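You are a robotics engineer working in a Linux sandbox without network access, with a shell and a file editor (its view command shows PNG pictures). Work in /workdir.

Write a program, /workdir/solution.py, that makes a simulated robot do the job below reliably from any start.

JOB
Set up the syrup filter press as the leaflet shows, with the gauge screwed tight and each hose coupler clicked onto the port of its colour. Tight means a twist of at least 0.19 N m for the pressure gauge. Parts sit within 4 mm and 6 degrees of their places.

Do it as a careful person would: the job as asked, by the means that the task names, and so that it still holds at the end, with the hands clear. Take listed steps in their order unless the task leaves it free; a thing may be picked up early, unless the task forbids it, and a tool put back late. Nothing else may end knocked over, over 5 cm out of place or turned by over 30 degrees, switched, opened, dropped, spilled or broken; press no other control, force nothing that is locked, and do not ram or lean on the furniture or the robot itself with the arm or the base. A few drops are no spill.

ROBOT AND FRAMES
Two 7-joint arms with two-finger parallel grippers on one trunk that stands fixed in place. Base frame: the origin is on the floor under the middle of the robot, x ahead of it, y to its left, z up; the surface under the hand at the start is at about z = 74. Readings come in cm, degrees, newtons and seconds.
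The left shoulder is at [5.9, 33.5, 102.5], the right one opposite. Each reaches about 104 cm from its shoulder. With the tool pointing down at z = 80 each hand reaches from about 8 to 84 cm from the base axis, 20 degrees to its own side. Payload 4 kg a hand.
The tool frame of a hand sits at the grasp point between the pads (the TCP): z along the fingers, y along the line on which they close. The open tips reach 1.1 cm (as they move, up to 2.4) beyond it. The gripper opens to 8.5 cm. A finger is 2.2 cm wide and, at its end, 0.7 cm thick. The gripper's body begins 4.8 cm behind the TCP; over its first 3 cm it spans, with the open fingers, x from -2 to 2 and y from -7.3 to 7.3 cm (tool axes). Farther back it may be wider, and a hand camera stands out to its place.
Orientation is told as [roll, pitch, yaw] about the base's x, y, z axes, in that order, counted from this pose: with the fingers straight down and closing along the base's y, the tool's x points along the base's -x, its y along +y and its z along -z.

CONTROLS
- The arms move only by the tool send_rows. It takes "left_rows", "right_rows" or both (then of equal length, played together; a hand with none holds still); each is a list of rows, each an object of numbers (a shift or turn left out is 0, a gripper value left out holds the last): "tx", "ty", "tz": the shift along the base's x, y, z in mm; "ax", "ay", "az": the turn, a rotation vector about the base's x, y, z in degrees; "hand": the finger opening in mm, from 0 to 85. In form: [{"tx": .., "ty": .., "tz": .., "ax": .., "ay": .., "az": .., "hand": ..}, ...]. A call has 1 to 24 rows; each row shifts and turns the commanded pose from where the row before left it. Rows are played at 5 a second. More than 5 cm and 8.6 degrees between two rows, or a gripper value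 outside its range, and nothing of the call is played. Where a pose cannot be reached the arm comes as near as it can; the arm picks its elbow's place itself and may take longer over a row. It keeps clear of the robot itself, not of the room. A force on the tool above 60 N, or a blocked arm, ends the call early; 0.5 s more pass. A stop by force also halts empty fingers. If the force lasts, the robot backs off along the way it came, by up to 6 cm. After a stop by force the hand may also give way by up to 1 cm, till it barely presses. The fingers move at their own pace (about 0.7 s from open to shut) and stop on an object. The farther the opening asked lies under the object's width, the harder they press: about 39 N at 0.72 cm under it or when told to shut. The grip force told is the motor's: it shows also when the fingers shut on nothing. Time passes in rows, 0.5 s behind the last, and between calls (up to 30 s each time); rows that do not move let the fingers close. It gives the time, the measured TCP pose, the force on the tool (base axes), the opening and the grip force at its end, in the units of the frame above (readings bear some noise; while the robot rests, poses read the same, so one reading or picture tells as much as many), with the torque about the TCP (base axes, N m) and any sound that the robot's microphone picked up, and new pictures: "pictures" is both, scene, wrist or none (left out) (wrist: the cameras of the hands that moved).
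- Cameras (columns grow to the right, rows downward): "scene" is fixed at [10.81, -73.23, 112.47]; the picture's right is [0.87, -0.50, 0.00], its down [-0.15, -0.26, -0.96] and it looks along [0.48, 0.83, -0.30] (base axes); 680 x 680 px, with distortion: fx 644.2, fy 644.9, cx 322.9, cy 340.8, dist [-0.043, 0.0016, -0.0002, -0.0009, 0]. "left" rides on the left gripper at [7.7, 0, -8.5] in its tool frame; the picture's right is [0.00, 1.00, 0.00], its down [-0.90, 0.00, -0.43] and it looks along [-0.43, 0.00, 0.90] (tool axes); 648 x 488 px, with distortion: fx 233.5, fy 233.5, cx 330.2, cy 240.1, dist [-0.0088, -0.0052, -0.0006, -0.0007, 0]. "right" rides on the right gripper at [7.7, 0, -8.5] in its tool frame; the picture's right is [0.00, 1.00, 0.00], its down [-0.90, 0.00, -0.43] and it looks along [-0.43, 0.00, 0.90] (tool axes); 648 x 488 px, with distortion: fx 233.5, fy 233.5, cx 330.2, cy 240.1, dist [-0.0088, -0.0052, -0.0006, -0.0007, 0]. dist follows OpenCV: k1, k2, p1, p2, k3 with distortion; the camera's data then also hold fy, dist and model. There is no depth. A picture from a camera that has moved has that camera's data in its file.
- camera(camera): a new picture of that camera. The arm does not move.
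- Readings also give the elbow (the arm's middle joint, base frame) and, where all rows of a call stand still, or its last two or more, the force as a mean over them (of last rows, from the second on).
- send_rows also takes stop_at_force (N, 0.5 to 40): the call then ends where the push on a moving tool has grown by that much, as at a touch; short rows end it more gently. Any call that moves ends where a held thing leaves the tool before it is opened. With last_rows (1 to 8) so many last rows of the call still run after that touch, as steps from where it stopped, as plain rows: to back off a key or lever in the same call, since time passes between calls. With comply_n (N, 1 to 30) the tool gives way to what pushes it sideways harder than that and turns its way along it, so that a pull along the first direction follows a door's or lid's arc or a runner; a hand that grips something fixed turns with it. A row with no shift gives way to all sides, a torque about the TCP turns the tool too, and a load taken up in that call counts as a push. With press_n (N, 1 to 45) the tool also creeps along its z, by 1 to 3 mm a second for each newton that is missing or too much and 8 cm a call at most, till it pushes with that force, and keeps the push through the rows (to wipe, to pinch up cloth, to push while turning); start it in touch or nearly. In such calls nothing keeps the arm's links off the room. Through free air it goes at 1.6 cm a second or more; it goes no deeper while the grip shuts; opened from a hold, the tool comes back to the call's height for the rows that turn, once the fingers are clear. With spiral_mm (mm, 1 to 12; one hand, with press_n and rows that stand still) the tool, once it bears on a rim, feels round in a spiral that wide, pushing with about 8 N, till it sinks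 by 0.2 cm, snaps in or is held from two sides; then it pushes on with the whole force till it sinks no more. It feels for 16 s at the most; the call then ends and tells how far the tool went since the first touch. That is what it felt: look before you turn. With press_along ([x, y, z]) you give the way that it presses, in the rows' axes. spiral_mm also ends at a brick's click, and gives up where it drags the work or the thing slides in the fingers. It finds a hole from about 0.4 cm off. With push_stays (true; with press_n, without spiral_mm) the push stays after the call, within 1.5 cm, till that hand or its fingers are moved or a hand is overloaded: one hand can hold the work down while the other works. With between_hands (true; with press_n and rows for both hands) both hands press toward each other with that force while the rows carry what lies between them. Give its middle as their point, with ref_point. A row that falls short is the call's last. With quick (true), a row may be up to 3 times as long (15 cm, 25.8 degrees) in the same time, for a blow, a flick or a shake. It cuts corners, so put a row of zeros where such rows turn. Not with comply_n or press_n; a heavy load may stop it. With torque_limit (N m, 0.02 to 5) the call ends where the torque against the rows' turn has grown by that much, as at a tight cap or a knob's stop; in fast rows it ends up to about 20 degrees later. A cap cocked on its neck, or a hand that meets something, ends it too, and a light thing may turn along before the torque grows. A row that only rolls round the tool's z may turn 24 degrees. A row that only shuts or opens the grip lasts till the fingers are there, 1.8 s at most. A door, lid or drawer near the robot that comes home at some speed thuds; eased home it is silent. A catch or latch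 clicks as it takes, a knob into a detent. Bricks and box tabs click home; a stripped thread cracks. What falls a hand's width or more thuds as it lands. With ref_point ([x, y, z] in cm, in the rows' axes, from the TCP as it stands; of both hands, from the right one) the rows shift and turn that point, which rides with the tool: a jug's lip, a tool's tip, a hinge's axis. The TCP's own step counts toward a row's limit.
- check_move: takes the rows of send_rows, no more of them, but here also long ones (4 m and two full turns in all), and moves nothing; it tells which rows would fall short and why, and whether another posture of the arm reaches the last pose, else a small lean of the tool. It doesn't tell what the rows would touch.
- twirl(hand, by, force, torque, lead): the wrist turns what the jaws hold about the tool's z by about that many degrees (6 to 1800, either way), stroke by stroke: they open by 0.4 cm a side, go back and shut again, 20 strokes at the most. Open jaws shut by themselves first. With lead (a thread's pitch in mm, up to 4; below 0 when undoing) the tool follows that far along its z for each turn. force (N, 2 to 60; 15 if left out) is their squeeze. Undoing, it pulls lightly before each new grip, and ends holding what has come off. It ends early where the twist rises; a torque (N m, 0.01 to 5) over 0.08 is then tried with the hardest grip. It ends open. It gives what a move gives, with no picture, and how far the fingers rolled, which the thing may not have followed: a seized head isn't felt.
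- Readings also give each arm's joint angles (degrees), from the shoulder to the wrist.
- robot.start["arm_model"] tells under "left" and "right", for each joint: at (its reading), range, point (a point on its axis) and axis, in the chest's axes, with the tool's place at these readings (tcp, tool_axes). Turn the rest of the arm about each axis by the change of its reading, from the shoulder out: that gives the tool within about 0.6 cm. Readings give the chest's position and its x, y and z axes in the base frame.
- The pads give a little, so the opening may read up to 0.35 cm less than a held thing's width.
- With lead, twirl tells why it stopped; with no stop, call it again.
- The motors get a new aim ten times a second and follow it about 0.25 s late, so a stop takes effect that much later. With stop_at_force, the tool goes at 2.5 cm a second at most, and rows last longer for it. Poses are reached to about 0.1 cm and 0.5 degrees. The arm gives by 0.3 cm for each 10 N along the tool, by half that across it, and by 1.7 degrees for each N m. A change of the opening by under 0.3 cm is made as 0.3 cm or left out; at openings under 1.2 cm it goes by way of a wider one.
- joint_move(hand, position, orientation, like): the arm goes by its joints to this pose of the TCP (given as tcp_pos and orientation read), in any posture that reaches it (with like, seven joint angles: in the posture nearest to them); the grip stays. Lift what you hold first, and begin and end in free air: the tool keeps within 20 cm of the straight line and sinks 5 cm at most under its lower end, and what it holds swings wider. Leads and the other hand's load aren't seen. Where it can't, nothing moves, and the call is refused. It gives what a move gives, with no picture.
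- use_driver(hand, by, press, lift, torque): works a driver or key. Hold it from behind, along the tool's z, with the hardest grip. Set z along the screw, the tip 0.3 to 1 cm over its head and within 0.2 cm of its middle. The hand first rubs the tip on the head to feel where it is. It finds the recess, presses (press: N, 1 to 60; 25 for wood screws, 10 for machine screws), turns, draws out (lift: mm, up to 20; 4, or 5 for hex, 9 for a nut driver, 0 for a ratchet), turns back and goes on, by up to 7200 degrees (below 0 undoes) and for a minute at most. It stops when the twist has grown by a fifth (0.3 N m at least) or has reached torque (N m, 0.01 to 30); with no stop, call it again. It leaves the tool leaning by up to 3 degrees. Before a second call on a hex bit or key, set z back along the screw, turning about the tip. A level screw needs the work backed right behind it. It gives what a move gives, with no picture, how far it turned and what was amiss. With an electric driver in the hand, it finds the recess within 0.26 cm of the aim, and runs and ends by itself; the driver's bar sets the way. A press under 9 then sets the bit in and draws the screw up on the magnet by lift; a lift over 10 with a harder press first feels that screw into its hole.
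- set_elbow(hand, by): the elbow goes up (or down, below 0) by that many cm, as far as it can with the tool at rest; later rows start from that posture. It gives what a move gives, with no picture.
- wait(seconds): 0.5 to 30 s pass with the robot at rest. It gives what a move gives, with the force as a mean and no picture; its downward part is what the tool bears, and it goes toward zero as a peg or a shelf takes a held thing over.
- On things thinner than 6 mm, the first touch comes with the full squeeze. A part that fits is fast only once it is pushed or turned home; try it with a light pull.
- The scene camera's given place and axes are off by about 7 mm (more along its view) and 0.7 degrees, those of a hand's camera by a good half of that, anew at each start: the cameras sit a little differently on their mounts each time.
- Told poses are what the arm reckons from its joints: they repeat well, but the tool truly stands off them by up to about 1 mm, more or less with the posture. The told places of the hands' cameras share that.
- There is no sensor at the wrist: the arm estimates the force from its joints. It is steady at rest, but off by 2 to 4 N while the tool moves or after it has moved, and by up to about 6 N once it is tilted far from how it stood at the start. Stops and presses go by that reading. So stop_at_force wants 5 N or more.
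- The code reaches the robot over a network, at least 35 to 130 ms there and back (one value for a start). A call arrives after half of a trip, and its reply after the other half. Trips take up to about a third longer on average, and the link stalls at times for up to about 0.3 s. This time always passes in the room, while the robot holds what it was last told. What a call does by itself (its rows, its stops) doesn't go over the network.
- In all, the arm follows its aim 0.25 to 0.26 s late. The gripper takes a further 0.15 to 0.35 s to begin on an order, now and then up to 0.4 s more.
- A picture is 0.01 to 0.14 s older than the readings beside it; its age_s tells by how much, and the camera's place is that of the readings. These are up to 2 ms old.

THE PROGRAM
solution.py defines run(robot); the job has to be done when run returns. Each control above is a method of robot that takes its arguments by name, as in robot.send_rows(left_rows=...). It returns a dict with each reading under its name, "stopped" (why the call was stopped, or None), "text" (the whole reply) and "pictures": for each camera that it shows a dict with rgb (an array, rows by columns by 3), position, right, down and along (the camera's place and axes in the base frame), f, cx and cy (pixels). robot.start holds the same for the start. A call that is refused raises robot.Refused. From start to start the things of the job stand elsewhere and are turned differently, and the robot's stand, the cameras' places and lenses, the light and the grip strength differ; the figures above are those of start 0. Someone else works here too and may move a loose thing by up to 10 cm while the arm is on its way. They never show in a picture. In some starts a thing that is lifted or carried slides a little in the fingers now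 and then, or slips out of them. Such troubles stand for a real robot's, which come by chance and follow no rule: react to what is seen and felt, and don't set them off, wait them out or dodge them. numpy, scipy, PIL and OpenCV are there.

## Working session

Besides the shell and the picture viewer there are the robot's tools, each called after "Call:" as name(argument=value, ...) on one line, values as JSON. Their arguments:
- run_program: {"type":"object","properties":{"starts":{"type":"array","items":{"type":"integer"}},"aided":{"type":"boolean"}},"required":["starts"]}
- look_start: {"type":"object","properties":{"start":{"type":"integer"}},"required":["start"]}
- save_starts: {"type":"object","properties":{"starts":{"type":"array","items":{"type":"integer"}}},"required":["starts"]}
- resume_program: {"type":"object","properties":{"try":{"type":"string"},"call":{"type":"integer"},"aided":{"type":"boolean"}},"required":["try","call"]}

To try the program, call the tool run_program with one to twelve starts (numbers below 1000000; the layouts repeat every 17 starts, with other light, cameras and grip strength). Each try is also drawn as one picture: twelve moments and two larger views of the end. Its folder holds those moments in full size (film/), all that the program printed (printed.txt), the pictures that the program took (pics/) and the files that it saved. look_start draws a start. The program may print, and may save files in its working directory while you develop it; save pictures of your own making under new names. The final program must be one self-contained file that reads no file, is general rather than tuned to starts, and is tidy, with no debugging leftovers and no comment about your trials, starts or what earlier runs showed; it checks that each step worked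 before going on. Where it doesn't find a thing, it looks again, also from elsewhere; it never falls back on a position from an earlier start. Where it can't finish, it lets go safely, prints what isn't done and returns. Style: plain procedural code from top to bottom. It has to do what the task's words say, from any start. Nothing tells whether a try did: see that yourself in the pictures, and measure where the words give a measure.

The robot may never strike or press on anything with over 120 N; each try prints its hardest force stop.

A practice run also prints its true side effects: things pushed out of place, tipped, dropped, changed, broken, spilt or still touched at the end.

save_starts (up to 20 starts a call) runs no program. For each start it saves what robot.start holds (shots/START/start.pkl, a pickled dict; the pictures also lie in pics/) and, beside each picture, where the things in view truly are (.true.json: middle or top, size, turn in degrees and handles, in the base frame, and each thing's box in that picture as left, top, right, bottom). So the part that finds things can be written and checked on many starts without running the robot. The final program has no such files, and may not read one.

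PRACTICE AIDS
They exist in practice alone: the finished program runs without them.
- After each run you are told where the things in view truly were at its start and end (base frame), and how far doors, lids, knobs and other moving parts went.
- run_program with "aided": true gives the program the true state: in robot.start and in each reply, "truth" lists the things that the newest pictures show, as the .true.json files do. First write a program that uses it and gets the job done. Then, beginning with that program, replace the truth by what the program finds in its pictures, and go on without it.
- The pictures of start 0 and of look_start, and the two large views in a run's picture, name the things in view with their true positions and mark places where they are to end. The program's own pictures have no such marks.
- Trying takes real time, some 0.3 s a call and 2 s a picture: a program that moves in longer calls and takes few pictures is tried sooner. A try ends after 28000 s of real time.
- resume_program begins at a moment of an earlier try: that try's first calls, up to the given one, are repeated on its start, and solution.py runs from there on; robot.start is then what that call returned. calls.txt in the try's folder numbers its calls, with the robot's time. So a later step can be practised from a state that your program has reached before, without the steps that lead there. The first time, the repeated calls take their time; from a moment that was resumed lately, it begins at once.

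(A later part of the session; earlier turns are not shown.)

Call:
run_program(starts=[1,2,3,5,12,9], aided=true)

```text
start 1: the program ran to its end; ended at 818 s after 401 calls; force stops 0; side effects: none; picture: runs/014_start1/film.png
truly, at the start (base frame, cm): filter press stand middle [48.1, 4.2, 87.5], turned -80.0 degrees; filter frame middle [57.5, 42.3, 80.6], turned -115.0 degrees; waffle plate middle [54.3, -18.3, 81.3], turned -86.0 degrees; filter frame middle [55.4, 37.8, 80.6], turned -115.0 degrees; waffle plate middle [54.6, -23.3, 81.3], turned -86.0 degrees; filter frame middle [53.3, 33.3, 80.6], turned -115.0 degrees; waffle plate middle [54.9, -28.3, 81.3], turned -86.0 degrees; filter frame middle [51.1, 28.8, 80.6], turned -115.0 degrees; end plate middle [59.7, 46.8, 81.3], turned -115.0 degrees; closing wedge middle [55.3, -33.3, 82.0], turned -86.0 degrees; pressure gauge middle [39.2, 36.7, 75.5], turned -151.0 degrees; hose coupler middle [41.4, -17.0, 75.1], turned -180.0 degrees; hose coupler middle [38.0, -21.6, 75.1], turned 16.0 degrees; press leaflet middle [73.1, 4.5, 95.3], turned -88.0 degrees; slotted holder middle [55.4, 37.8, 76.5], turned -115.0 degrees; slotted holder middle [54.8, -25.8, 76.5], turned -86.0 degrees
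truly, at the end (base frame, cm): filter press stand middle [48.1, 4.2, 87.5], turned -80.0 degrees; filter frame middle [49.1, -0.7, 81.8], turned -80.0 degrees; waffle plate middle [47.6, 7.2, 82.5], turned -80.0 degrees; filter frame middle [48.4, 2.5, 81.8], turned -80.0 degrees; waffle plate middle [48.2, 4.1, 82.5], turned -80.0 degrees; filter frame middle [47.8, 5.6, 81.8], turned -80.0 degrees; waffle plate middle [48.7, 0.9, 82.5], turned -80.0 degrees; filter frame middle [47.3, 8.8, 81.8], turned -80.0 degrees; end plate middle [49.4, -2.5, 82.5], turned 100.0 degrees; closing wedge middle [49.8, -4.5, 83.2], turned -79.0 degrees; pressure gauge middle [46.2, 14.3, 101.8], turned -91.0 degrees; hose coupler middle [41.1, 13.4, 87.7], turned -125.0 degrees; hose coupler middle [51.4, 15.2, 87.7], turned 71.0 degrees; slotted holder middle [55.4, 37.8, 76.5], turned -115.0 degrees; slotted holder middle [54.8, -25.8, 76.5], turned -86.0 degrees

start 2: the program ran to its end; ended at 829 s after 414 calls; force stops 0; side effects: none; picture: runs/014_start2/film.png
truly, at the start (base frame, cm): filter press stand middle [51.3, 1.8, 87.5], turned -90.0 degrees; filter frame middle [48.9, 39.7, 80.6], turned -103.0 degrees; waffle plate middle [50.6, -21.3, 81.3], turned -119.0 degrees; filter frame middle [47.8, 34.9, 80.6], turned -103.0 degrees; waffle plate middle [48.2, -25.7, 81.3], turned -119.0 degrees; filter frame middle [46.6, 30.0, 80.6], turned -103.0 degrees; waffle plate middle [45.8, -30.0, 81.3], turned -119.0 degrees; filter frame middle [45.5, 25.1, 80.6], turned -103.0 degrees; end plate middle [50.0, 44.6, 81.3], turned -103.0 degrees; closing wedge middle [43.4, -34.4, 82.0], turned -119.0 degrees; pressure gauge middle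 [38.4, 14.4, 75.5], turned -153.0 degrees; hose coupler middle [40.5, -45.2, 75.1], turned -74.0 degrees; hose coupler middle [34.1, -22.0, 75.1], turned -26.0 degrees; press leaflet middle [72.0, -4.3, 95.3], turned -97.0 degrees; slotted holder middle [47.0, -27.8, 76.5], turned -119.0 degrees; slotted holder middle [47.8, 34.9, 76.5], turned -103.0 degrees
truly, at the end (base frame, cm): filter press stand middle [51.3, 1.9, 87.5], turned -89.0 degrees; filter frame middle [51.3, -3.2, 81.8], turned -90.0 degrees; waffle plate middle [51.2, 4.9, 82.5], turned -89.0 degrees; filter frame middle [51.2, 0.0, 81.8], turned -90.0 degrees; waffle plate middle [51.3, 1.6, 82.5], turned -90.0 degrees; filter frame middle [51.2, 3.2, 81.8], turned -89.0 degrees; waffle plate middle [51.2, -1.6, 82.5], turned -90.0 degrees; filter frame middle [51.2, 6.5, 81.8], turned -89.0 degrees; end plate middle [51.2, -5.0, 82.5], turned -90.0 degrees; closing wedge middle [51.2, -7.1, 83.2], turned -90.0 degrees; pressure gauge middle [51.2, 12.1, 101.8], turned -73.0 degrees; hose coupler middle [46.0, 12.1, 87.7], turned 150.0 degrees; hose coupler middle [56.4, 12.2, 87.7], turned 75.0 degrees; slotted holder middle [47.8, 34.9, 76.5], turned -103.0 degrees; slotted holder middle [47.0, -27.9, 76.5], turned -119.0 degrees

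start 3: the program ran to its end; ended at 1120 s after 462 calls; force stops 0; side effects: none; picture: runs/014_start3/film.png
truly, at the start (base frame, cm): filter press stand middle [48.2, 3.0, 87.5], turned -94.0 degrees; filter frame middle [64.1, 38.1, 80.6], turned -120.0 degrees; waffle plate middle [54.7, -25.9, 81.3], turned -120.0 degrees; filter frame middle [61.6, 33.7, 80.6], turned -120.0 degrees; waffle plate middle [52.2, -30.2, 81.3], turned -120.0 degrees; filter frame middle [59.1, 29.4, 80.6], turned -120.0 degrees; waffle plate middle [49.7, -34.5, 81.3], turned -120.0 degrees; filter frame middle [56.6, 25.0, 80.6], turned -120.0 degrees; end plate middle [66.5, 42.4, 81.3], turned -120.0 degrees; closing wedge middle [47.1, -38.8, 82.0], turned -120.0 degrees; pressure gauge middle [35.8, -13.6, 75.5], turned -35.0 degrees; hose coupler middle [43.9, -15.5, 75.1], turned 47.0 degrees; hose coupler middle [37.0, -27.0, 75.1], turned 64.0 degrees; slotted holder middle [50.9, -32.3, 76.5], turned -120.0 degrees; press leaflet middle [74.0, -0.9, 95.3], turned -97.0 degrees; slotted holder middle [61.6, 33.7, 76.5], turned -120.0 degrees
truly, at the end (base frame, cm): filter press stand middle [47.5, 3.4, 87.5], turned -91.0 degrees; filter frame middle [47.5, -1.6, 81.8], turned -91.0 degrees; waffle plate middle [47.6, 6.4, 82.5], turned -91.0 degrees; filter frame middle [47.5, 1.6, 81.8], turned -91.0 degrees; waffle plate middle [47.5, 3.2, 82.5], turned -91.0 degrees; filter frame middle [47.6, 4.8, 81.8], turned -91.0 degrees; waffle plate middle [47.5, 0.0, 82.5], turned -91.0 degrees; filter frame middle [47.5, 8.0, 81.8], turned -91.0 degrees; end plate middle [47.4, -3.6, 82.5], turned -90.0 degrees; closing wedge middle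 [47.4, -5.6, 83.2], turned -90.0 degrees; pressure gauge middle [35.8, -13.6, 75.5], turned -35.0 degrees; hose coupler middle [44.0, -15.8, 75.1], turned -42.0 degrees; hose coupler middle [37.0, -27.0, 75.1], turned 64.0 degrees; slotted holder middle [50.9, -32.3, 76.5], turned -120.0 degrees

start 5: the program ran to its end; ended at 457 s after 234 calls; force stops 0; side effects: none; picture: runs/014_start5/film.png
truly, at the start (base frame, cm): filter press stand middle [44.5, -6.6, 87.5], turned -93.0 degrees; filter frame middle [53.1, 29.4, 80.6], turned -114.0 degrees; waffle plate middle [49.6, -35.0, 81.3], turned -119.0 degrees; filter frame middle [51.0, 24.8, 80.6], turned -114.0 degrees; waffle plate middle [47.1, -39.3, 81.3], turned -119.0 degrees; filter frame middle [49.0, 20.2, 80.6], turned -114.0 degrees; waffle plate middle [44.7, -43.7, 81.3], turned -119.0 degrees; filter frame middle [47.0, 15.6, 80.6], turned -114.0 degrees; end plate middle [55.1, 33.9, 81.3], turned -114.0 degrees; closing wedge middle [42.3, -48.1, 82.0], turned -119.0 degrees; pressure gauge middle [31.6, -4.0, 75.5], turned 140.0 degrees; hose coupler middle [28.6, -19.8, 75.1], turned 180.0 degrees; hose coupler middle [51.6, -23.0, 75.1], turned 175.0 degrees; slotted holder middle [45.9, -41.5, 76.5], turned -119.0 degrees; press leaflet middle [65.1, -8.7, 95.3], turned -93.0 degrees; slotted holder middle [51.0, 24.8, 76.5], turned -114.0 degrees
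truly, at the end (base frame, cm): filter press stand middle [44.5, -6.6, 87.5], turned -93.0 degrees; filter frame middle [44.1, -11.6, 81.8], turned -93.0 degrees; waffle plate middle [44.7, -3.5, 82.5], turned -93.0 degrees; filter frame middle [44.4, -8.4, 81.8], turned -93.0 degrees; waffle plate middle [44.5, -6.7, 82.5], turned -93.0 degrees; filter frame middle [44.6, -5.1, 81.8], turned -93.0 degrees; waffle plate middle [44.2, -10.0, 82.5], turned -93.0 degrees; filter frame middle [44.8, -1.9, 81.8], turned -93.0 degrees; end plate middle [44.0, -13.4, 82.5], turned -93.0 degrees; closing wedge middle [44.0, -15.5, 83.2], turned -93.0 degrees; pressure gauge middle [31.6, -4.0, 75.5], turned 140.0 degrees; hose coupler middle [28.6, -19.8, 75.1], turned 180.0 degrees; hose coupler middle [51.6, -23.0, 75.1], turned 175.0 degrees; slotted holder middle [45.9, -41.5, 76.5], turned -119.0 degrees; slotted holder middle [51.0, 24.8, 76.5], turned -114.0 degrees

start 12: the program ran to its end; ended at 332 s after 154 calls; force stops 0; side effects: none; picture: runs/014_start12/film.png
truly, at the start (base frame, cm): filter press stand middle [67.9, 0.5, 87.5], turned -87.0 degrees; filter frame middle [69.2, 40.2, 80.6], turned -67.0 degrees; waffle plate middle [66.3, -23.5, 81.3], turned -66.0 degrees; filter frame middle [71.2, 35.6, 80.6], turned -67.0 degrees; waffle plate middle [68.3, -28.1, 81.3], turned -66.0 degrees; filter frame middle [73.2, 31.0, 80.6], turned -67.0 degrees; waffle plate middle [70.3, -32.7, 81.3], turned -66.0 degrees; filter frame middle [75.1, 26.4, 80.6], turned -67.0 degrees; end plate middle [67.3, 44.8, 81.3], turned -67.0 degrees; closing wedge middle [72.3, -37.3, 82.0], turned -66.0 degrees; pressure gauge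 middle [55.9, 19.4, 75.5], turned 122.0 degrees; hose coupler middle [80.8, -17.3, 75.1], turned 86.0 degrees; hose coupler middle [55.0, -2.5, 75.1], turned -44.0 degrees; slotted holder middle [69.3, -30.4, 76.5], turned -66.0 degrees
truly, at the end (base frame, cm): filter press stand middle [67.9, 0.5, 87.5], turned -87.0 degrees; filter frame middle [69.2, 40.2, 80.6], turned -67.0 degrees; waffle plate middle [67.7, 3.6, 82.5], turned -87.0 degrees; filter frame middle [67.9, -1.3, 81.8], turned -87.0 degrees; waffle plate middle [67.9, 0.4, 82.5], turned 93.0 degrees; filter frame middle [67.8, 2.0, 81.8], turned -87.0 degrees; waffle plate middle [69.5, -33.1, 81.3], turned -66.0 degrees; filter frame middle [67.7, 5.2, 81.8], turned -87.0 degrees; end plate middle [67.3, 44.8, 81.3], turned -67.0 degrees; closing wedge middle [72.3, -37.3, 82.0], turned -66.0 degrees; pressure gauge middle [55.9, 19.4, 75.5], turned 122.0 degrees; hose coupler middle [80.8, -17.3, 75.1], turned 86.0 degrees; hose coupler middle [55.0, -2.5, 75.1], turned -44.0 degrees

start 9: the program ran to its end; ended at 794 s after 396 calls; force stops 0; side effects: none; picture: runs/014_start9/film.png
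truly, at the start (base frame, cm): filter press stand middle [40.1, 9.2, 87.5], turned 107.0 degrees; filter frame middle [48.1, 50.5, 80.6], turned -118.0 degrees; waffle plate middle [45.6, -11.9, 81.3], turned -73.0 degrees; filter frame middle [45.7, 46.1, 80.6], turned -118.0 degrees; waffle plate middle [47.1, -16.7, 81.3], turned -73.0 degrees; filter frame middle [43.4, 41.7, 80.6], turned -118.0 degrees; waffle plate middle [48.5, -21.4, 81.3], turned -73.0 degrees; filter frame middle [41.1, 37.3, 80.6], turned -118.0 degrees; end plate middle [50.4, 55.0, 81.3], turned -118.0 degrees; closing wedge middle [49.9, -26.2, 82.0], turned -73.0 degrees; pressure gauge middle [29.9, 49.1, 75.5], turned -25.0 degrees; hose coupler middle [28.8, -20.1, 75.1], turned -46.0 degrees; hose coupler middle [33.5, -31.6, 75.1], turned -11.0 degrees; slotted holder middle [47.8, -19.1, 76.5], turned -73.0 degrees; press leaflet middle [65.2, 8.8, 95.3], turned -91.0 degrees
truly, at the end (base frame, cm): filter press stand middle [40.1, 9.2, 87.5], turned 107.0 degrees; filter frame middle [38.7, 13.9, 81.8], turned 107.0 degrees; waffle plate middle [41.1, 6.2, 82.5], turned 107.0 degrees; filter frame middle [39.6, 10.8, 81.8], turned 107.0 degrees; waffle plate middle [40.2, 9.3, 82.5], turned -73.0 degrees; filter frame middle [40.5, 7.8, 81.8], turned -73.0 degrees; waffle plate middle [39.2, 12.4, 82.5], turned -73.0 degrees; filter frame middle [41.5, 4.7, 81.8], turned -73.0 degrees; end plate middle [38.1, 15.6, 82.5], turned 107.0 degrees; closing wedge middle [37.6, 17.6, 83.2], turned -73.0 degrees; pressure gauge middle [43.2, -0.6, 101.8], turned -175.0 degrees; hose coupler middle [48.2, 0.9, 87.7], turned -57.0 degrees; hose coupler middle [38.2, -2.2,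 87.7], turned 136.0 degrees; slotted holder middle [45.7, 46.1, 76.5], turned -118.0 degrees; slotted holder middle [47.8, -19.1, 76.5], turned -73.0 degrees
```

```bash
cd /workdir; ls runs/014_start1; for s in 1 2 9; do echo == $s; ./pr 014_start$s/ "AGAIN|Not done|heard|left the|held scores|placed (red|green|gauge)|PLAN (red|green|gauge)|cpu" 170; ./pr 014_start$s/ twist | tr '\n' ' ' | sed 's/twist//g'; done
```

```text
calls.txt
film
film.png
log.pkl
pics
printed.txt
solution.py
== 1
== 2
== 9sed: can't read /workdir/runs/014_start1/*/printed.txt: No such file or directory
sed: can't read /workdir/runs/014_start1/*/printed.txt: No such file or directory
sed: can't read /workdir/runs/014_start2/*/printed.txt: No such file or directory
sed: can't read /workdir/runs/014_start2/*/printed.txt: No such file or directory
sed: can't read /workdir/runs/014_start9/*/printed.txt: No such file or directory
sed: can't read /workdir/runs/014_start9/*/printed.txt: No such file or directory
```

```bash
cd /workdir && sed -i 's#runs/$1\*/printed#runs/$1/printed#' pr; for s in 1 2 9; do echo == $s; ./pr 014_start$s "AGAIN|Not done|heard|left the|held scores|placed (red|green|gauge)|PLAN (red|green|gauge)|cpu" 170; ./pr 014_start$s twist | tr '\n' ' ' | sed 's/twist//g'; done; echo; ./pr 014_start12 | tail -32
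```

```text
== 1
PLAN red coupler l2.3/-70:1.2
   #198 416.6 send_ l {'press_n': 28} [40.15, 11.91, 87.53] [-0.8, -71.1, 56.1] F [-3.3, 0.1, 27.3] T [0.67, -0.24, 0.09] w 2.28 heard: snap
placed red coupler [-10.34  -5.19  11.48  -0.12  -0.09   0.  ] edge 0.61 col 0.84 err [0.08 0.04 0.07] true yaw -125.0 tilt 0
PLAN green coupler l2.3/-70:1.3
   #227 479.0 send_ l {'press_n': 28} [51.93, 16.82, 87.52] [0.8, -71.0, -110.7] F [-1.7, 0.0, 27.2] T [0.3, 0.22, -0.29] w 2.28 heard: snap
placed green coupler [-10.38   5.17  11.51  -0.09   0.27   0.  ] edge 0.54 col 1.0 err [-0.05 -0.06  0.1 ] true yaw 71.0 tilt 0
PLAN gauge r4.2/30:0.8
placed gauge [-10.35   0.    26.2    0.     0.    -0.  ] edge 0.51 col 1.0 err [ 0.06 -0.08 -0.06] true yaw -91.0 tilt 0
AGAIN gauge
Not done: gauge
cpu 48 wall 848
 0.03  0.16  0.1  0.06  0.12  0.12  -0.11  -0.39  -0.43  -0.4  -0.15  -0.3  -0.15  -0.11  -0.25  -0.52  -0.23  -0.17  -0.19  -0.34  -0.33  -0.31 == 2
held scores 34.42 100.09 [0.05 0.08 0.65] [0.13 0.34 0.23]
AGAIN waffle
PLAN red coupler r2.3/60:1.1
   #213 440.6 send_ r {'press_n': 36} [44.55, 12.89, 87.55] [-1.2, 62.0, 148.6] F [-1.9, -3.4, 36.7] T [-0.63, -0.11, -0.5] w 2.29 heard: snap
placed red coupler [-10.29  -5.2   11.45  -0.16  -0.22   0.  ] edge 0.58 col 1.0 err [-0.01 -0.06  0.04] true yaw 150.0 tilt 0
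PLAN green coupler l2.3/80:1.5
   #238 494.7 send_ l {'press_n': 28} [56.82, 13.71, 87.11] [-1.2, 81.0, 73.6] F [-4.8, 1.1, 27.6] T [-0.01, -0.06, 0.39] w 2.29 heard: snap
placed green coupler [-10.33   5.21  11.44   0.05   0.18   0.  ] edge 0.59 col 1.0 err [-0.01 -0.02  0.03] true yaw 75.0 tilt 0
PLAN gauge r4.2/20:0.8
AGAIN gauge
PLAN gauge l4.2/20:0.8
placed gauge [-10.35   0.    26.2    0.    -0.     0.  ] edge 0.55 col 1.0 err [-0.11 -0.06 -0.07] true yaw -72.0 tilt 0
AGAIN gauge
Not done: gauge
cpu 47 wall 899
 -0.07  0.07  0.01  -0.04  0.07  -0.13  -0.15  -0.09  -0.24  -0.22  -0.29  -0.01  -0.02  -0.2  -0.44  -0.19  0.02  -0.37  -0.03  -0.07  -0.15 == 9
PLAN red coupler r2.3/50:1.2
   #191 400.5 send_ r {'press_n': 28} [49.11, -0.5, 87.82] [0.4, 51.8, -56.7] F [-4.1, -4.1, 27.5] T [0.17, 0.13, 0.26] w 2.29 heard: snap
placed red coupler [-10.33  -5.15  11.41   0.38  -0.05   0.  ] edge 0.55 col 1.0 err [ 0.06 -0.    0.  ] true yaw -57.0 tilt 0
PLAN green coupler r2.3/50:1.4
   #212 439.7 send_ r {'press_n': 28} [36.98, -1.0, 88.13] [-0.5, 50.3, 136.9] F [-5.5, 2.0, 27.7] T [-0.26, -0.07, -0.14] w 2.29 heard: snap
placed green coupler [-10.37   5.22  11.41   0.62   0.38  -0.  ] edge 0.49 col 1.0 err [-0.01  0.09 -0.  ] true yaw 136.0 tilt 0
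PLAN gauge l4.2/-20:0.9
placed gauge [-10.35   0.    26.2   -0.    -0.     0.  ] edge 0.61 col 1.0 err [ 0.01 -0.05 -0.07] true yaw -175.0 tilt 0
AGAIN gauge
PLAN gauge l4.2/-10:0.8
AGAIN gauge
Not done: gauge
cpu 51 wall 852
 0.04  -0.06  0.15  -0.11  0.0  -0.06  0.07  -0.2  -0.62  -0.22  -0.2  -0.14  -0.21  -0.22  -0.21  -0.2  -0.04  -0.27  -0.08  -0.47  -0.13  -0.16 
   #129 camera right
stand stand [ 68.01   0.43  87.5    0.     0.   -87.3 ] edge 0.66 col 1.0 err [ 0.11 -0.07 -0.  ] true yaw -87.0 tilt 0
placed frame [ 1.67 -0.06 10.07 -0.2   0.06  0.31] edge 0.61 col 0.75 err [ 0.12  0.07 -0.03] true yaw -87.0 tilt 0
PLAN waffle r3.0/70:1.2
   #131 299.7 send_ r  [68.05, -17.36, 89.41] [11.6, 11.4, -168.0] F [0.1, 1.3, -1.1] T [-0.23, 0.15, -0.03] w 4.32
   #132 303.3 send_ r  [67.78, -26.76, 87.88] [-0.3, 70.2, 113.5] F [2.3, 0.6, -1.8] T [-0.24, -0.05, -0.52] w 4.32
   #133 camera right
track waffle [ 70.29 -32.54  81.3    0.     0.   -66.53] edge 0.66 col 1.0 err [-0.01  0.16 -0.  ] true yaw -66.0 tilt 0
   #134 306.6 send_ r {'stop_at_force': 10} [69.68, -31.01, 86.29] [-0.1, 70.1, 113.1] F [1.3, 2.3, -2.1] T [-0.34, 0.0, -0.34] w 4.32
   #135 308.2 send_ r  [69.68, -31.04, 86.29] [0.3, 69.8, 113.5] F [0.9, 2.4, -2.0] T [-0.35, -0.04, -0.39] w 3.01
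   #136 310.2 send_ r  [69.65, -31.04, 92.28] [0.5, 69.8, 113.7] F [-0.2, 2.2, -2.7] T [-0.22, -0.15, -0.35] w 3.01
   #138 312.4 send_ r  [69.73, -31.11, 92.27] [0.5, 69.7, 113.6] F [0.2, 2.2, -2.5] T [-0.3, -0.07, -0.38] w 3.01
   #139 camera right
held moved [ 0.06 -0.09  0.29] [0.3  0.88 0.13]
held waffle [ 70.47 -32.75  87.23  -0.66  -0.45 -66.38] edge 0.73 col 1.0 err [ 0.07 -0.05 -0.07] true yaw -66.0 tilt 0
stand stand [ 68.01   0.43  87.5    0.     0.   -87.3 ] edge 0.0 col 0.71 err [ 0.11 -0.07 -0.  ] true yaw -87.0 tilt 0
   #140 315.0 send_ r {'stop_at_force': 8} [69.58, -30.92, 90.52] [1.1, 69.1, 113.7] F [-0.1, 3.9, -1.9] T [-0.52, -0.05, -0.28] w 3.01 stopped in row 9: the force on the tool changed by as much as was asked
   #141 316.6 send_ r  [69.58, -30.92, 90.52] [1.1, 69.1, 113.7] F [0.0, 3.8, -2.1] T [-0.54, -0.07, -0.23] w 4.0
   #142 318.6 send_ r  [67.84, -26.63, 92.3] [1.0, 69.1, 113.6] F [2.2, 1.4, -2.2] T [-0.2, -0.06, -0.55] w 4.0
AGAIN waffle
   #144 322.6 send_ r  [68.79, -28.05, 99.94] [-7.4, 13.0, 89.2] F [1.4, 1.2, -1.5] T [-0.29, 0.01, -0.18] w 8.48
   #145 camera right
   #147 324.2 send_ r  [67.69, -27.18, 101.14] [-8.1, 12.9, 89.0] F [1.4, 0.3, -1.1] T [-0.09, 0.17, -0.07] w 8.48
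   #148 camera right
   #150 327.0 send_ r  [71.5, -37.99, 101.15] [-12.9, 7.4, 89.2] F [1.7, 1.6, -1.2] T [-0.28, 0.18, -0.14] w 8.48
   #151 camera right
track waffle [ 69.61 -33.23  85.47  -0.2    0.   -71.94] edge 0.04 col 0.26 err [ 0.11 -0.13  4.17] true yaw -66.0 tilt 0
Not done: waffle
   #153 332.2 send_ r  [31.96, -43.43, 110.06] [-0.1, -0.4, 60.1] F [1.7, 1.4, -0.6] T [-0.13, 0.14, -0.09] w 8.48
   #154 camera scene
cpu 23 wall 322
                                                                                                                                                                                                                                      
```

```bash
cd /workdir && ./pr 014_start9 | sed -n '/PLAN gauge l4.2\/-20/,$p' | grep -v "^twist" | sed 's/send_ l//; s/the torque grew by the amount asked//' | awk 'NR<16 || (NR>36 && NR<62)' | cut -c1-200
```

```text
PLAN gauge l4.2/-20:0.9
   #226 459.2   [31.93, 48.41, 81.65] [0.1, -20.2, 162.1] F [-0.7, -0.4, 0.2] T [-0.16, 0.15, -0.23] w 5.31
   #227 camera left
track gauge [29.78 49.09 75.53  0.   -0.    0.  ] edge 0.41 col 0.44 err [-0.12 -0.01  0.03] true yaw -25.0 tilt 0
   #228 462.3  {'stop_at_force': 10} [30.15, 48.99, 76.93] [0.1, -20.1, 164.8] F [1.3, -0.7, -0.1] T [-0.08, 0.37, -0.29] w 5.31
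   #229 464.0   [30.16, 48.98, 76.95] [0.1, -20.1, 164.8] F [1.1, -0.9, -0.1] T [-0.07, 0.4, -0.31] w 4.12
   #230 466.0   [30.13, 48.99, 82.93] [0.1, -20.0, 164.8] F [1.2, 0.1, -0.9] T [-0.06, 0.3, -0.28] w 4.12
   #232 470.0   [33.72, 22.05, 95.46] [-0.1, -19.9, 101.3] F [0.9, -0.5, -1.3] T [-0.24, 0.3, -0.07] w 4.12
   #233 473.8   [42.87, -0.91, 106.03] [-0.1, -20.1, 47.3] F [-0.3, -0.1, -2.7] T [0.06, -0.01, -0.16] w 4.12
   #234 camera left
held moved [-0.06  0.01 -0.04] [-0.04  1.1   0.02]
held gauge [  43.19   -0.57  104.67   -0.91    0.64 -117.57] edge 0.55 col 1.0 err [ 0.09  0.13 -0.03] true yaw -142.0 tilt 0
stand stand [ 40.09   9.22  87.5   -0.    -0.   107.52] edge 0.66 col 0.71 err [-0.01  0.02 -0.  ] true yaw 107.0 tilt 0
   #235 477.1   [43.38, -1.13, 105.98] [-0.1, -21.3, 113.2] F [1.8, -0.2, -0.7] T [-0.14, 0.5, -0.06] w 4.12
   #236 481.2  {'stop_at_force': 6} [43.38, -1.18, 103.89] [-0.1, -21.3, 113.1] F [1.3, -1.4, 0.8] T [0.08, 0.32, 0.04] w 4.12 stopped in row 17: the force on the tool changed by as much as was asked
   #258 550.6   [43.37, -1.07, 103.55] [0.0, -21.2, 113.0] F [-0.5, -2.9, -1.0] T [-0.06, 0.15, 0.03] w 4.2
   #259 555.1  {'torque_limit': 0.6} [42.75, -0.45, 103.47] [-0.1, -21.4, -24.7] F [-2.6, 0.5, -0.5] T [-0.16, -0.06, -0.14] w 4.2
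   #260 556.7   [42.82, -0.49, 103.47] [-0.1, -21.5, -24.7] F [-1.1, 0.6, -1.9] T [-0.15, -0.33, -0.14] w 5.21
   #261 561.4   [43.39, -1.01, 103.47] [-0.1, -21.4, 113.3] F [0.5, -0.5, 0.4] T [0.15, 0.06, -0.06] w 5.21
   #262 563.2   [43.32, -1.03, 103.49] [0.0, -21.4, 113.2] F [0.5, -0.7, 0.2] T [0.14, 0.1, -0.08] w 4.16
   #263 567.7  {'torque_limit': 0.6} [42.79, -0.46, 103.43] [-0.1, -21.4, -24.7] F [-1.6, -0.6, -1.0] T [0.11, -0.17, -0.14] w 4.16
   #264 569.3   [42.81, -0.48, 103.49] [-0.1, -21.4, -24.7] F [-1.2, -0.8, -1.4] T [0.08, -0.22, -0.08] w 5.21
   #265 574.0   [43.37, -0.98, 103.47] [-0.1, -21.6, 113.4] F [0.7, -1.3, -1.0] T [0.14, 0.23, -0.07] w 5.21
   #266 576.3   [43.32, -1.01, 103.5] [0.0, -21.6, 113.3] F [0.6, -1.7, -0.8] T [0.19, 0.14, -0.11] w 4.16
   #267 581.6  {'torque_limit': 0.6} [42.81, -0.47, 103.43] [0.0, -21.4, -24.8] F [-0.9, -0.4, -0.3] T [0.08, 0.0, 0.03] w 4.16
   #268 583.9   [42.8, -0.5, 103.49] [0.0, -21.4, -24.8] F [-0.9, -0.2, -0.8] T [-0.12, -0.14, -0.04] w 5.21
   #269 588.7   [43.43, -1.01, 103.45] [0.1, -21.5, 113.1] F [1.6, -1.2, -0.1] T [0.15, 0.43, -0.09] w 5.21
   #270 590.4   [43.34, -1.03, 103.51] [0.2, -21.5, 113.0] F [0.9, -3.3, 0.3] T [0.08, 0.58, 0.03] w 4.2
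   #271 593.7  {'torque_limit': 0.6} [42.78, -0.8, 103.48] [-0.2, -21.3, 25.2] F [-0.3, 0.6, -0.8] T [-0.11, -0.05, -0.22] w 4.16 stopped in row 14: 
   #272 595.2   [42.78, -0.81, 103.47] [-0.2, -21.3, 25.7] F [-0.3, 0.3, -1.0] T [-0.14, 0.03, -0.02] w 5.21
   #273 598.6   [43.47, -1.03, 103.42] [-0.3, -21.3, 113.5] F [0.7, -0.1, -0.6] T [-0.06, 0.11, -0.13] w 5.21
   #274 600.6   [43.36, -1.09, 103.45] [-0.1, -21.4, 113.3] F [-2.1, -0.8, -0.5] T [-0.01, 0.21, -0.01] w 4.2
   #275 601.7  {'torque_limit': 0.6} [43.24, -0.97, 103.43] [-0.1, -21.4, 106.8] F [1.2, 0.1, -2.0] T [0.24, 0.36, -0.39] w 4.16 stopped in row 3: 
   #276 603.2   [43.26, -1.0, 103.45] [-0.1, -21.4, 107.1] F [2.0, -1.1, -1.0] T [0.1, 0.33, 0.23] w 5.21
   #277 604.4   [43.43, -1.02, 103.52] [-0.2, -21.3, 113.4] F [1.1, -0.4, -0.4] T [-0.06, 0.3, -0.12] w 5.21
   #278 606.5   [43.36, -1.07, 103.51] [0.0, -21.5, 113.3] F [-1.3, 0.4, -0.2] T [0.01, 0.24, -0.08] w 4.2
   #279 607.7  {'torque_limit': 0.6} [43.27, -1.14, 103.49] [-0.2, -21.6, 100.4] F [-0.4, -0.6, -0.1] T [-0.06, 0.33, -0.36] w 4.16 stopped in row 3: 
   #280 609.2   [43.28, -1.14, 103.48] [-0.1, -21.6, 100.9] F [0.5, -0.7, -0.1] T [-0.01, 0.31, -0.14] w 5.12
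   #281 610.6   [43.39, -1.02, 103.47] [-0.2, -21.6, 113.9] F [0.9, -0.7, -0.8] T [0.02, 0.41, 0.0] w 5.12
   #282 612.3   [43.35, -1.04, 103.5] [-0.1, -21.5, 113.7] F [-0.4, -3.2, 1.6] T [-0.03, 0.25, 0.03] w 4.16
```

```bash
cd /workdir && ./pr 014_start2 | grep -B12 -A14 "AGAIN waffle" | cut -c1-200; echo; ./pr 014_start2 | grep -m1 -B9 -A14 "AGAIN gauge" | cut -c1-200
```

```text
held scores 34.42 100.09 [0.05 0.08 0.65] [0.13 0.34 0.23]
held moved [0.05 0.08 0.65] [0.13 0.34 0.23]
held waffle [ 51.19   0.69  95.7   -0.11  -0.2  -89.44] edge 0.72 col 1.0 err [-0.11 -0.11 -0.  ] true yaw -89.0 tilt 0
stand stand [ 51.26   1.59  87.5    0.     0.   -89.37] edge 0.75 col 0.71 err [-0.04 -0.21 -0.  ] true yaw -90.0 tilt 0
   #86 191.1 send_ r {'stop_at_force': 8} [51.43, -0.04, 95.95] [0.0, -0.3, 90.5] F [0.4, 0.4, -1.6] T [-0.09, 0.11, 0.06] w 2.99
   #87 194.7 send_ r {'stop_at_force': 8} [51.44, -0.03, 89.03] [0.0, -0.4, 90.5] F [1.6, -0.7, 2.4] T [0.12, 0.23, 0.0] w 2.99
   #88 196.3 send_ r {'stop_at_force': 8} [51.48, 0.75, 89.03] [-0.1, -0.5, 90.5] F [0.9, -0.9, 6.7] T [0.03, 0.6, 0.0] w 2.99
   #89 198.6 send_ r  [51.46, 0.76, 89.03] [-0.1, -0.4, 90.6] F [1.0, 0.1, -1.5] T [0.01, 0.13, -0.08] w 4.0
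   #90 200.4 send_ r  [51.43, 0.67, 93.64] [0.3, -0.4, 90.5] F [0.1, 0.7, -0.4] T [-0.04, 0.2, -0.22] w 4.0
   #91 camera right
stand stand [ 51.25   1.62  87.5    0.     0.   -89.48] edge 0.69 col 0.71 err [-0.05 -0.18 -0.  ] true yaw -90.0 tilt 0
placed waffle [ 0.21  0.02 10.41 -0.27  0.62  0.14] edge 0.57 col 1.0 err [-0.13 -0.18  0.31] true yaw -89.0 tilt 0
AGAIN waffle
PLAN waffle l3.0/0:0.6
   #93 203.9 send_ r  [42.17, -19.92, 101.44] [0.0, 0.1, 75.7] F [1.0, 0.1, -0.9] T [0.01, 0.2, -0.19] w 4.0
   #94 207.0 send_ r  [32.1, -42.35, 109.93] [0.1, 0.1, 59.9] F [1.3, 0.0, -0.6] T [0.14, 0.28, 0.02] w 4.0
   #96 210.6 send_ l  [39.58, 20.08, 100.51] [0.0, -0.5, 116.2] F [-2.6, 0.4, 1.1] T [-0.23, -0.26, 0.12] w 4.29
   #97 213.9 send_ l  [51.37, 0.4, 93.38] [0.3, -0.6, 90.6] F [-2.7, 0.3, 1.7] T [-0.19, -0.15, 0.08] w 4.29
   #98 camera left
track waffle [ 51.3    1.51  82.81   0.62   0.28 -89.2 ] edge 0.64 col 1.0 err [-0.1  -0.09  0.31] true yaw -89.0 tilt 0
   #99 217.2 send_ l {'stop_at_force': 10} [51.33, 0.62, 88.31] [0.3, -0.7, 90.6] F [-2.5, 1.5, 1.3] T [-0.24, -0.34, 0.21] w 4.29
   #100 218.9 send_ l  [51.36, 0.62, 88.34] [0.2, -0.7, 90.6] F [-1.9, 2.2, 0.4] T [-0.36, -0.24, 0.23] w 2.99
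   #101 220.2 send_ l {'stop_at_force': 8} [51.38, 0.6, 88.35] [0.1, -0.2, 90.6] F [-1.3, -0.7, 1.9] T [0.07, -0.15, 0.24] w 2.99
   #102 222.2 send_ l  [51.37, 0.59, 88.35] [0.1, -0.2, 90.5] F [-2.2, -0.2, -0.9] T [-0.11, -0.3, 0.23] w 4.0
   #103 224.1 send_ l  [51.3, 0.63, 93.08] [0.0, -0.1, 90.1] F [-2.8, 0.4, 0.4] T [-0.05, -0.28, 0.07] w 4.0
   #104 camera left
stand stand [ 51.26   1.68  87.5    0.     0.   -89.5 ] edge 0.73 col 0.71 err [-0.04 -0.12 -0.  ] true yaw -90.0 tilt 0

   #246 508.2 send_ l  [37.34, 16.04, 85.97] [0.3, -0.1, 120.0] F [-2.0, 2.1, 0.4] T [-0.46, -0.18, 0.11] w 8.53
   #247 camera left
track gauge [38.42 14.35 75.53  0.    0.   -6.  ] edge 0.76 col 1.0 err [ 0.02 -0.05  0.03] true yaw -153.0 tilt 0
PLAN gauge r4.2/20:0.8
   #249 514.3 send_ l  [31.97, 45.78, 109.93] [0.1, 0.1, 179.9] F [-2.8, 0.5, 0.9] T [-0.16, -0.58, 0.1] w 8.53
   #251 518.1 send_ r  [34.18, -12.74, 95.19] [-8.3, 6.4, 118.6] F [2.5, 0.6, -0.6] T [0.19, 0.26, 0.01] w 5.39
   #252 521.9 send_ r  [36.25, 14.59, 81.45] [-0.1, 19.8, 174.1] F [2.1, -0.3, 0.2] T [0.32, 0.33, 0.03] w 5.39
   #253 camera right
track gauge [39.12 13.85 75.53  0.   -0.   -9.  ] edge 0.0 col 0.09 err [0.22 8.45 0.03] true yaw -153.0 tilt 0
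AGAIN gauge
   #255 525.8 send_ r  [34.05, -14.83, 96.15] [-8.4, 5.0, 114.8] F [3.1, 0.9, 0.2] T [0.09, 0.65, -0.06] w 5.39
   #256 529.4 send_ r  [31.95, -42.24, 109.87] [-0.1, 0.1, 60.3] F [1.0, 0.3, 0.3] T [0.11, 0.25, -0.12] w 5.39
   #258 533.6 send_ l  [38.52, 14.61, 101.94] [0.1, 0.0, 120.0] F [-2.3, 1.4, 1.9] T [-0.26, -0.35, -0.07] w 8.53
   #259 camera left
found gauge [38.86  5.37 75.54 -0.    0.    6.  ] edge 0.85 col 1.0 err [-0.04 -0.03  0.04] true yaw -153.0 tilt 0
   #261 537.0 send_ l  [37.2, 6.33, 85.99] [-0.3, 0.0, 149.9] F [-0.9, 0.7, 0.3] T [-0.18, -0.3, -0.01] w 8.53
   #262 camera left
track gauge [38.97  5.42 75.53 -0.    0.    9.  ] edge 0.75 col 1.0 err [0.07 0.02 0.03] true yaw -153.0 tilt 0
PLAN gauge l4.2/20:0.8
   #264 541.6 send_ l  [37.3, 4.0, 81.75] [0.0, 20.1, -140.9] F [1.2, -0.2, 0.8] T [-0.14, 0.28, 0.04] w 5.31
   #265 camera left
track gauge [38.86  5.32 75.53 -0.    0.    9.  ] edge 0.77 col 1.0 err [-0.04 -0.08  0.03] true yaw -153.0 tilt 0
   #266 544.9 send_ l {'stop_at_force': 10} [38.52, 5.04, 76.93] [0.0, 20.1, -141.0] F [0.3, -0.9, 0.4] T [0.11, -0.01, 0.06] w 5.31
   #267 546.5 send_ l  [38.51, 5.05, 76.93] [0.0, 20.1, -141.0] F [0.1, -1.2, 0.4] T [0.12, -0.03, 0.08] w 4.15
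```

```bash
cd /workdir && ./pr 014_start5 | sed -n '/placed wedge/,$p' | grep -v send_ | grep -v camera | cut -c1-170 | head -24; echo; ./pr 014_start3 | sed -n '/placed wedge/,$p' | cut -c1-220 | head -40
```

```text
placed wedge [ 8.76 -0.08 10.52 -0.8  -1.65 -0.14] edge 0.53 col 1.0 err [-0.09  0.03  0.42] true yaw -94.0 tilt 0
AGAIN wedge
PLAN wedge r3.0/0:0.2
track wedge [ 43.91 -15.31  83.62  -1.59   0.91 -93.94] edge 0.56 col 1.0 err [-0.09  0.09  0.42] true yaw -94.0 tilt 0
stand stand [ 44.48  -6.63  87.5    0.     0.   -93.19] edge 0.32 col 0.71 err [-0.02 -0.03 -0.  ] true yaw -93.0 tilt 0
placed wedge [ 8.67 -0.23 10.52 -0.82 -1.12 -0.09] edge 0.55 col 1.0 err [-0.15  0.11  0.42] true yaw -93.0 tilt 0
AGAIN wedge
PLAN wedge r3.0/0:0.2
track wedge [ 43.77 -15.27  83.62  -1.07   0.88 -93.42] edge 0.57 col 1.0 err [-0.13  0.13  0.42] true yaw -93.0 tilt 0
stand stand [ 44.48  -6.63  87.5    0.     0.   -93.12] edge 0.32 col 0.71 err [-0.02 -0.03 -0.  ] true yaw -93.0 tilt 0
placed wedge [ 8.72 -0.19 10.52 -0.86 -1.15 -0.5 ] edge 0.57 col 1.0 err [-0.11  0.16  0.42] true yaw -93.0 tilt 0
AGAIN wedge
PLAN wedge r3.0/0:0.2
track wedge [ 43.81 -15.33  83.62  -1.1    0.92 -93.63] edge 0.56 col 1.0 err [-0.09  0.17  0.42] true yaw -93.0 tilt 0
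stand stand [ 44.46  -6.64  87.5    0.     0.   -93.07] edge 0.31 col 0.71 err [-0.04 -0.04 -0.  ] true yaw -93.0 tilt 0
placed wedge [ 8.73 -0.18 10.55 -0.85 -1.09 -0.43] edge 0.57 col 1.0 err [-0.2   0.13  0.45] true yaw -93.0 tilt 0
AGAIN wedge
PLAN wedge r3.0/0:0.2
track wedge [ 43.82 -15.34  83.65  -1.04   0.91 -93.55] edge 0.56 col 1.0 err [-0.18  0.16  0.45] true yaw -93.0 tilt 0
stand stand [ 44.46  -6.62  87.5    0.     0.   -93.11] edge 0.32 col 0.71 err [-0.04 -0.02 -0.  ] true yaw -93.0 tilt 0
placed wedge [ 8.71 -0.23 10.55 -0.78 -1.2  -0.36] edge 0.55 col 1.0 err [-0.16  0.18  0.45] true yaw -93.0 tilt 0
AGAIN wedge
PLAN wedge r3.0/0:0.2
track wedge [ 43.76 -15.32  83.65  -1.15   0.84 -93.52] edge 0.52 col 1.0 err [-0.14  0.18  0.45] true yaw -93.0 tilt 0

placed wedge [ 8.88  0.04 10.15  0.09 -0.4   0.11] edge 0.73 col 1.0 err [0.09 0.04 0.05] true yaw -94.0 tilt 0
   #180 394.6 send_ r  [42.43, -18.32, 101.95] [-0.2, 0.1, -90.0] F [0.2, 2.7, 1.2] T [-0.36, 0.19, 0.02] w 8.51
   #181 camera right
found red coupler [ 44.   -15.6   75.15 -65.88  61.32  47.05] edge 0.34 col 1.0 err [ 0.1  -0.1   0.05] true yaw 47.0 tilt 90
   #183 397.9 send_ r  [44.93, -17.49, 85.09] [0.0, 0.2, -59.9] F [-2.5, 1.7, 2.9] T [-0.18, -0.42, 0.02] w 8.51
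   #184 camera right
track red coupler [ 44.01 -15.51  75.15 -65.69  61.52  46.88] edge 0.46 col 1.0 err [ 0.11 -0.01  0.05] true yaw 47.0 tilt 90
PLAN red coupler l2.3/-90:1.3
   #186 403.9 send_ r  [31.97, -41.12, 110.1] [0.2, -0.1, -89.8] F [0.0, 1.3, 0.2] T [-0.27, 0.18, 0.19] w 8.51
   #188 409.0 send_ l  [31.0, 9.36, 93.13] [0.0, -0.1, 88.6] F [0.8, -0.1, 0.7] T [0.14, 0.2, -0.01] w 3.44
   #189 413.6 send_ l  [43.4, -16.04, 81.58] [0.2, 0.3, 46.8] F [-0.8, -1.4, 1.0] T [0.23, -0.04, -0.05] w 3.44
   #190 camera left
track red coupler [ 43.95 -15.49  75.15 -65.66  61.55  46.85] edge 0.67 col 0.97 err [0.05 0.01 0.05] true yaw 47.0 tilt 90
   #191 416.6 send_ l {'stop_at_force': 10} [43.36, -16.16, 76.66] [-0.1, -0.2, 46.8] F [1.0, -1.9, 1.1] T [0.34, 0.25, -0.01] w 3.44
   #192 418.3 send_ l  [43.36, -16.16, 76.67] [-0.1, -0.2, 46.8] F [1.1, -2.0, 1.4] T [0.35, 0.25, -0.01] w 2.27
   #193 420.3 send_ l  [43.36, -16.14, 82.62] [-0.1, -0.2, 46.8] F [-0.9, -2.5, 1.2] T [0.47, 0.0, -0.11] w 2.27
   #195 426.0 send_ l  [33.64, -2.35, 90.04] [34.9, 19.9, 149.7] F [-3.1, -1.2, 0.5] T [0.25, -0.33, 0.22] w 2.27
   #196 431.2 send_ l  [43.88, 15.17, 90.09] [152.8, -89.6, 112.8] F [-4.6, -0.4, 0.5] T [0.03, -0.01, 0.72] w 2.27
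   #197 camera left
held scores 20.93 20.59 [ 0.05 -0.02 -0.06] [0.02 0.42 0.23]
held moved [ 0.02 -0.03 -0.02] [0.01 0.28 0.25]
held red coupler [ 43.76  13.66  90.97   0.09  -0.4  -94.31] edge 0.36 col 1.0 err [ 0.06 -0.04  0.07] true yaw 86.0 tilt 0
stand stand [ 48.21   2.96  87.5    0.     0.   -94.16] edge 0.55 col 0.71 err [ 0.01 -0.04 -0.  ] true yaw -94.0 tilt 0
   #198 435.9 send_ l {'stop_at_force': 6} [43.83, 15.13, 87.01] [-164.6, -89.2, 70.1] F [-4.4, 0.3, 3.6] T [0.33, 0.02, 0.77] w 2.27 stopped in row 19: the force on the tool changed by as much as was asked
   #199 438.0 send_ l {'press_n': 20} [43.82, 15.11, 86.97] [176.0, -88.4, 89.4] F [-2.8, 1.9, 20.2] T [0.13, 0.01, 0.82] w 2.27
   #200 440.2 send_ l {'press_n': 28} [43.85, 15.11, 86.96] [177.3, -88.2, 88.4] F [-2.7, 2.5, 27.8] T [-0.01, 0.02, 0.8] w 2.27
   #201 442.4 send_ l {'press_n': 36} [43.83, 15.04, 86.49] [177.1, -87.6, 88.5] F [-2.6, 1.3, 34.5] T [-0.23, -0.03, 0.96] w 2.27
   #202 444.6 send_ l {'press_n': 45} [43.83, 15.04, 86.48] [176.6, -87.3, 89.0] F [-2.2, 2.5, 44.5] T [-0.23, 0.02, 1.01] w 2.27
   #203 446.6 send_ l  [43.86, 15.17, 87.82] [-135.8, -89.5, 41.6] F [-5.5, 1.3, 0.4] T [0.0, -0.07, 0.69] w 2.27
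   #205 448.3 send_ l  [43.87, 15.16, 90.01] [-177.4, -89.5, 83.3] F [-5.4, 0.3, 0.5] T [-0.05, -0.08, 0.78] w 2.27
   #206 camera left
held scores -8.15 17.26 [-0.42  0.01 -0.16] [0.01 2.58 0.1 ]
held moved [-0.42  0.01 -0.16] [0.01 2.58 0.1 ]
held red coupler [ 43.77  13.71  91.3    2.53  -0.46 -94.02] edge 0.36 col 1.0 err [-0.03  0.11  0.  ] true yaw 86.0 tilt 2
stand stand [ 48.2    2.94  87.5    0.     0.   -94.05] edge 0.55 col 0.71 err [-0.   -0.06 -0.  ] true yaw -94.0 tilt 0
   #207 453.3 send_ l {'stop_at_force': 6} [43.87, 15.03, 86.49] [-178.3, -87.0, 84.2] F [-5.1, 0.0, 1.7] T [0.01, -0.02, 0.95] w 2.27 stopped in row 21: the force on the tool changed by as much as was asked
   #208 455.5 send_ l {'press_n': 20} [43.86, 15.04, 86.45] [178.2, -86.1, 87.5] F [-4.7, 2.8, 19.8] T [-0.01, 0.02, 1.04] w 2.27
   #209 457.7 send_ l {'press_n': 28} [43.86, 15.04, 86.44] [177.7, -85.7, 87.9] F [-4.0, 4.0, 27.3] T [-0.04, 0.07, 1.05] w 2.27
   #210 459.9 send_ l {'press_n': 36} [43.86, 15.05, 86.44] [177.5, -85.4, 88.0] F [-4.7, 7.0, 35.0] T [-0.05, 0.11, 1.03] w 2.27
   #211 462.1 send_ l {'press_n': 45} [43.84, 15.09, 86.42] [176.9, -84.9, 88.6] F [-4.0, 8.2, 44.5] T [-0.06, 0.17, 1.07] w 2.27
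```

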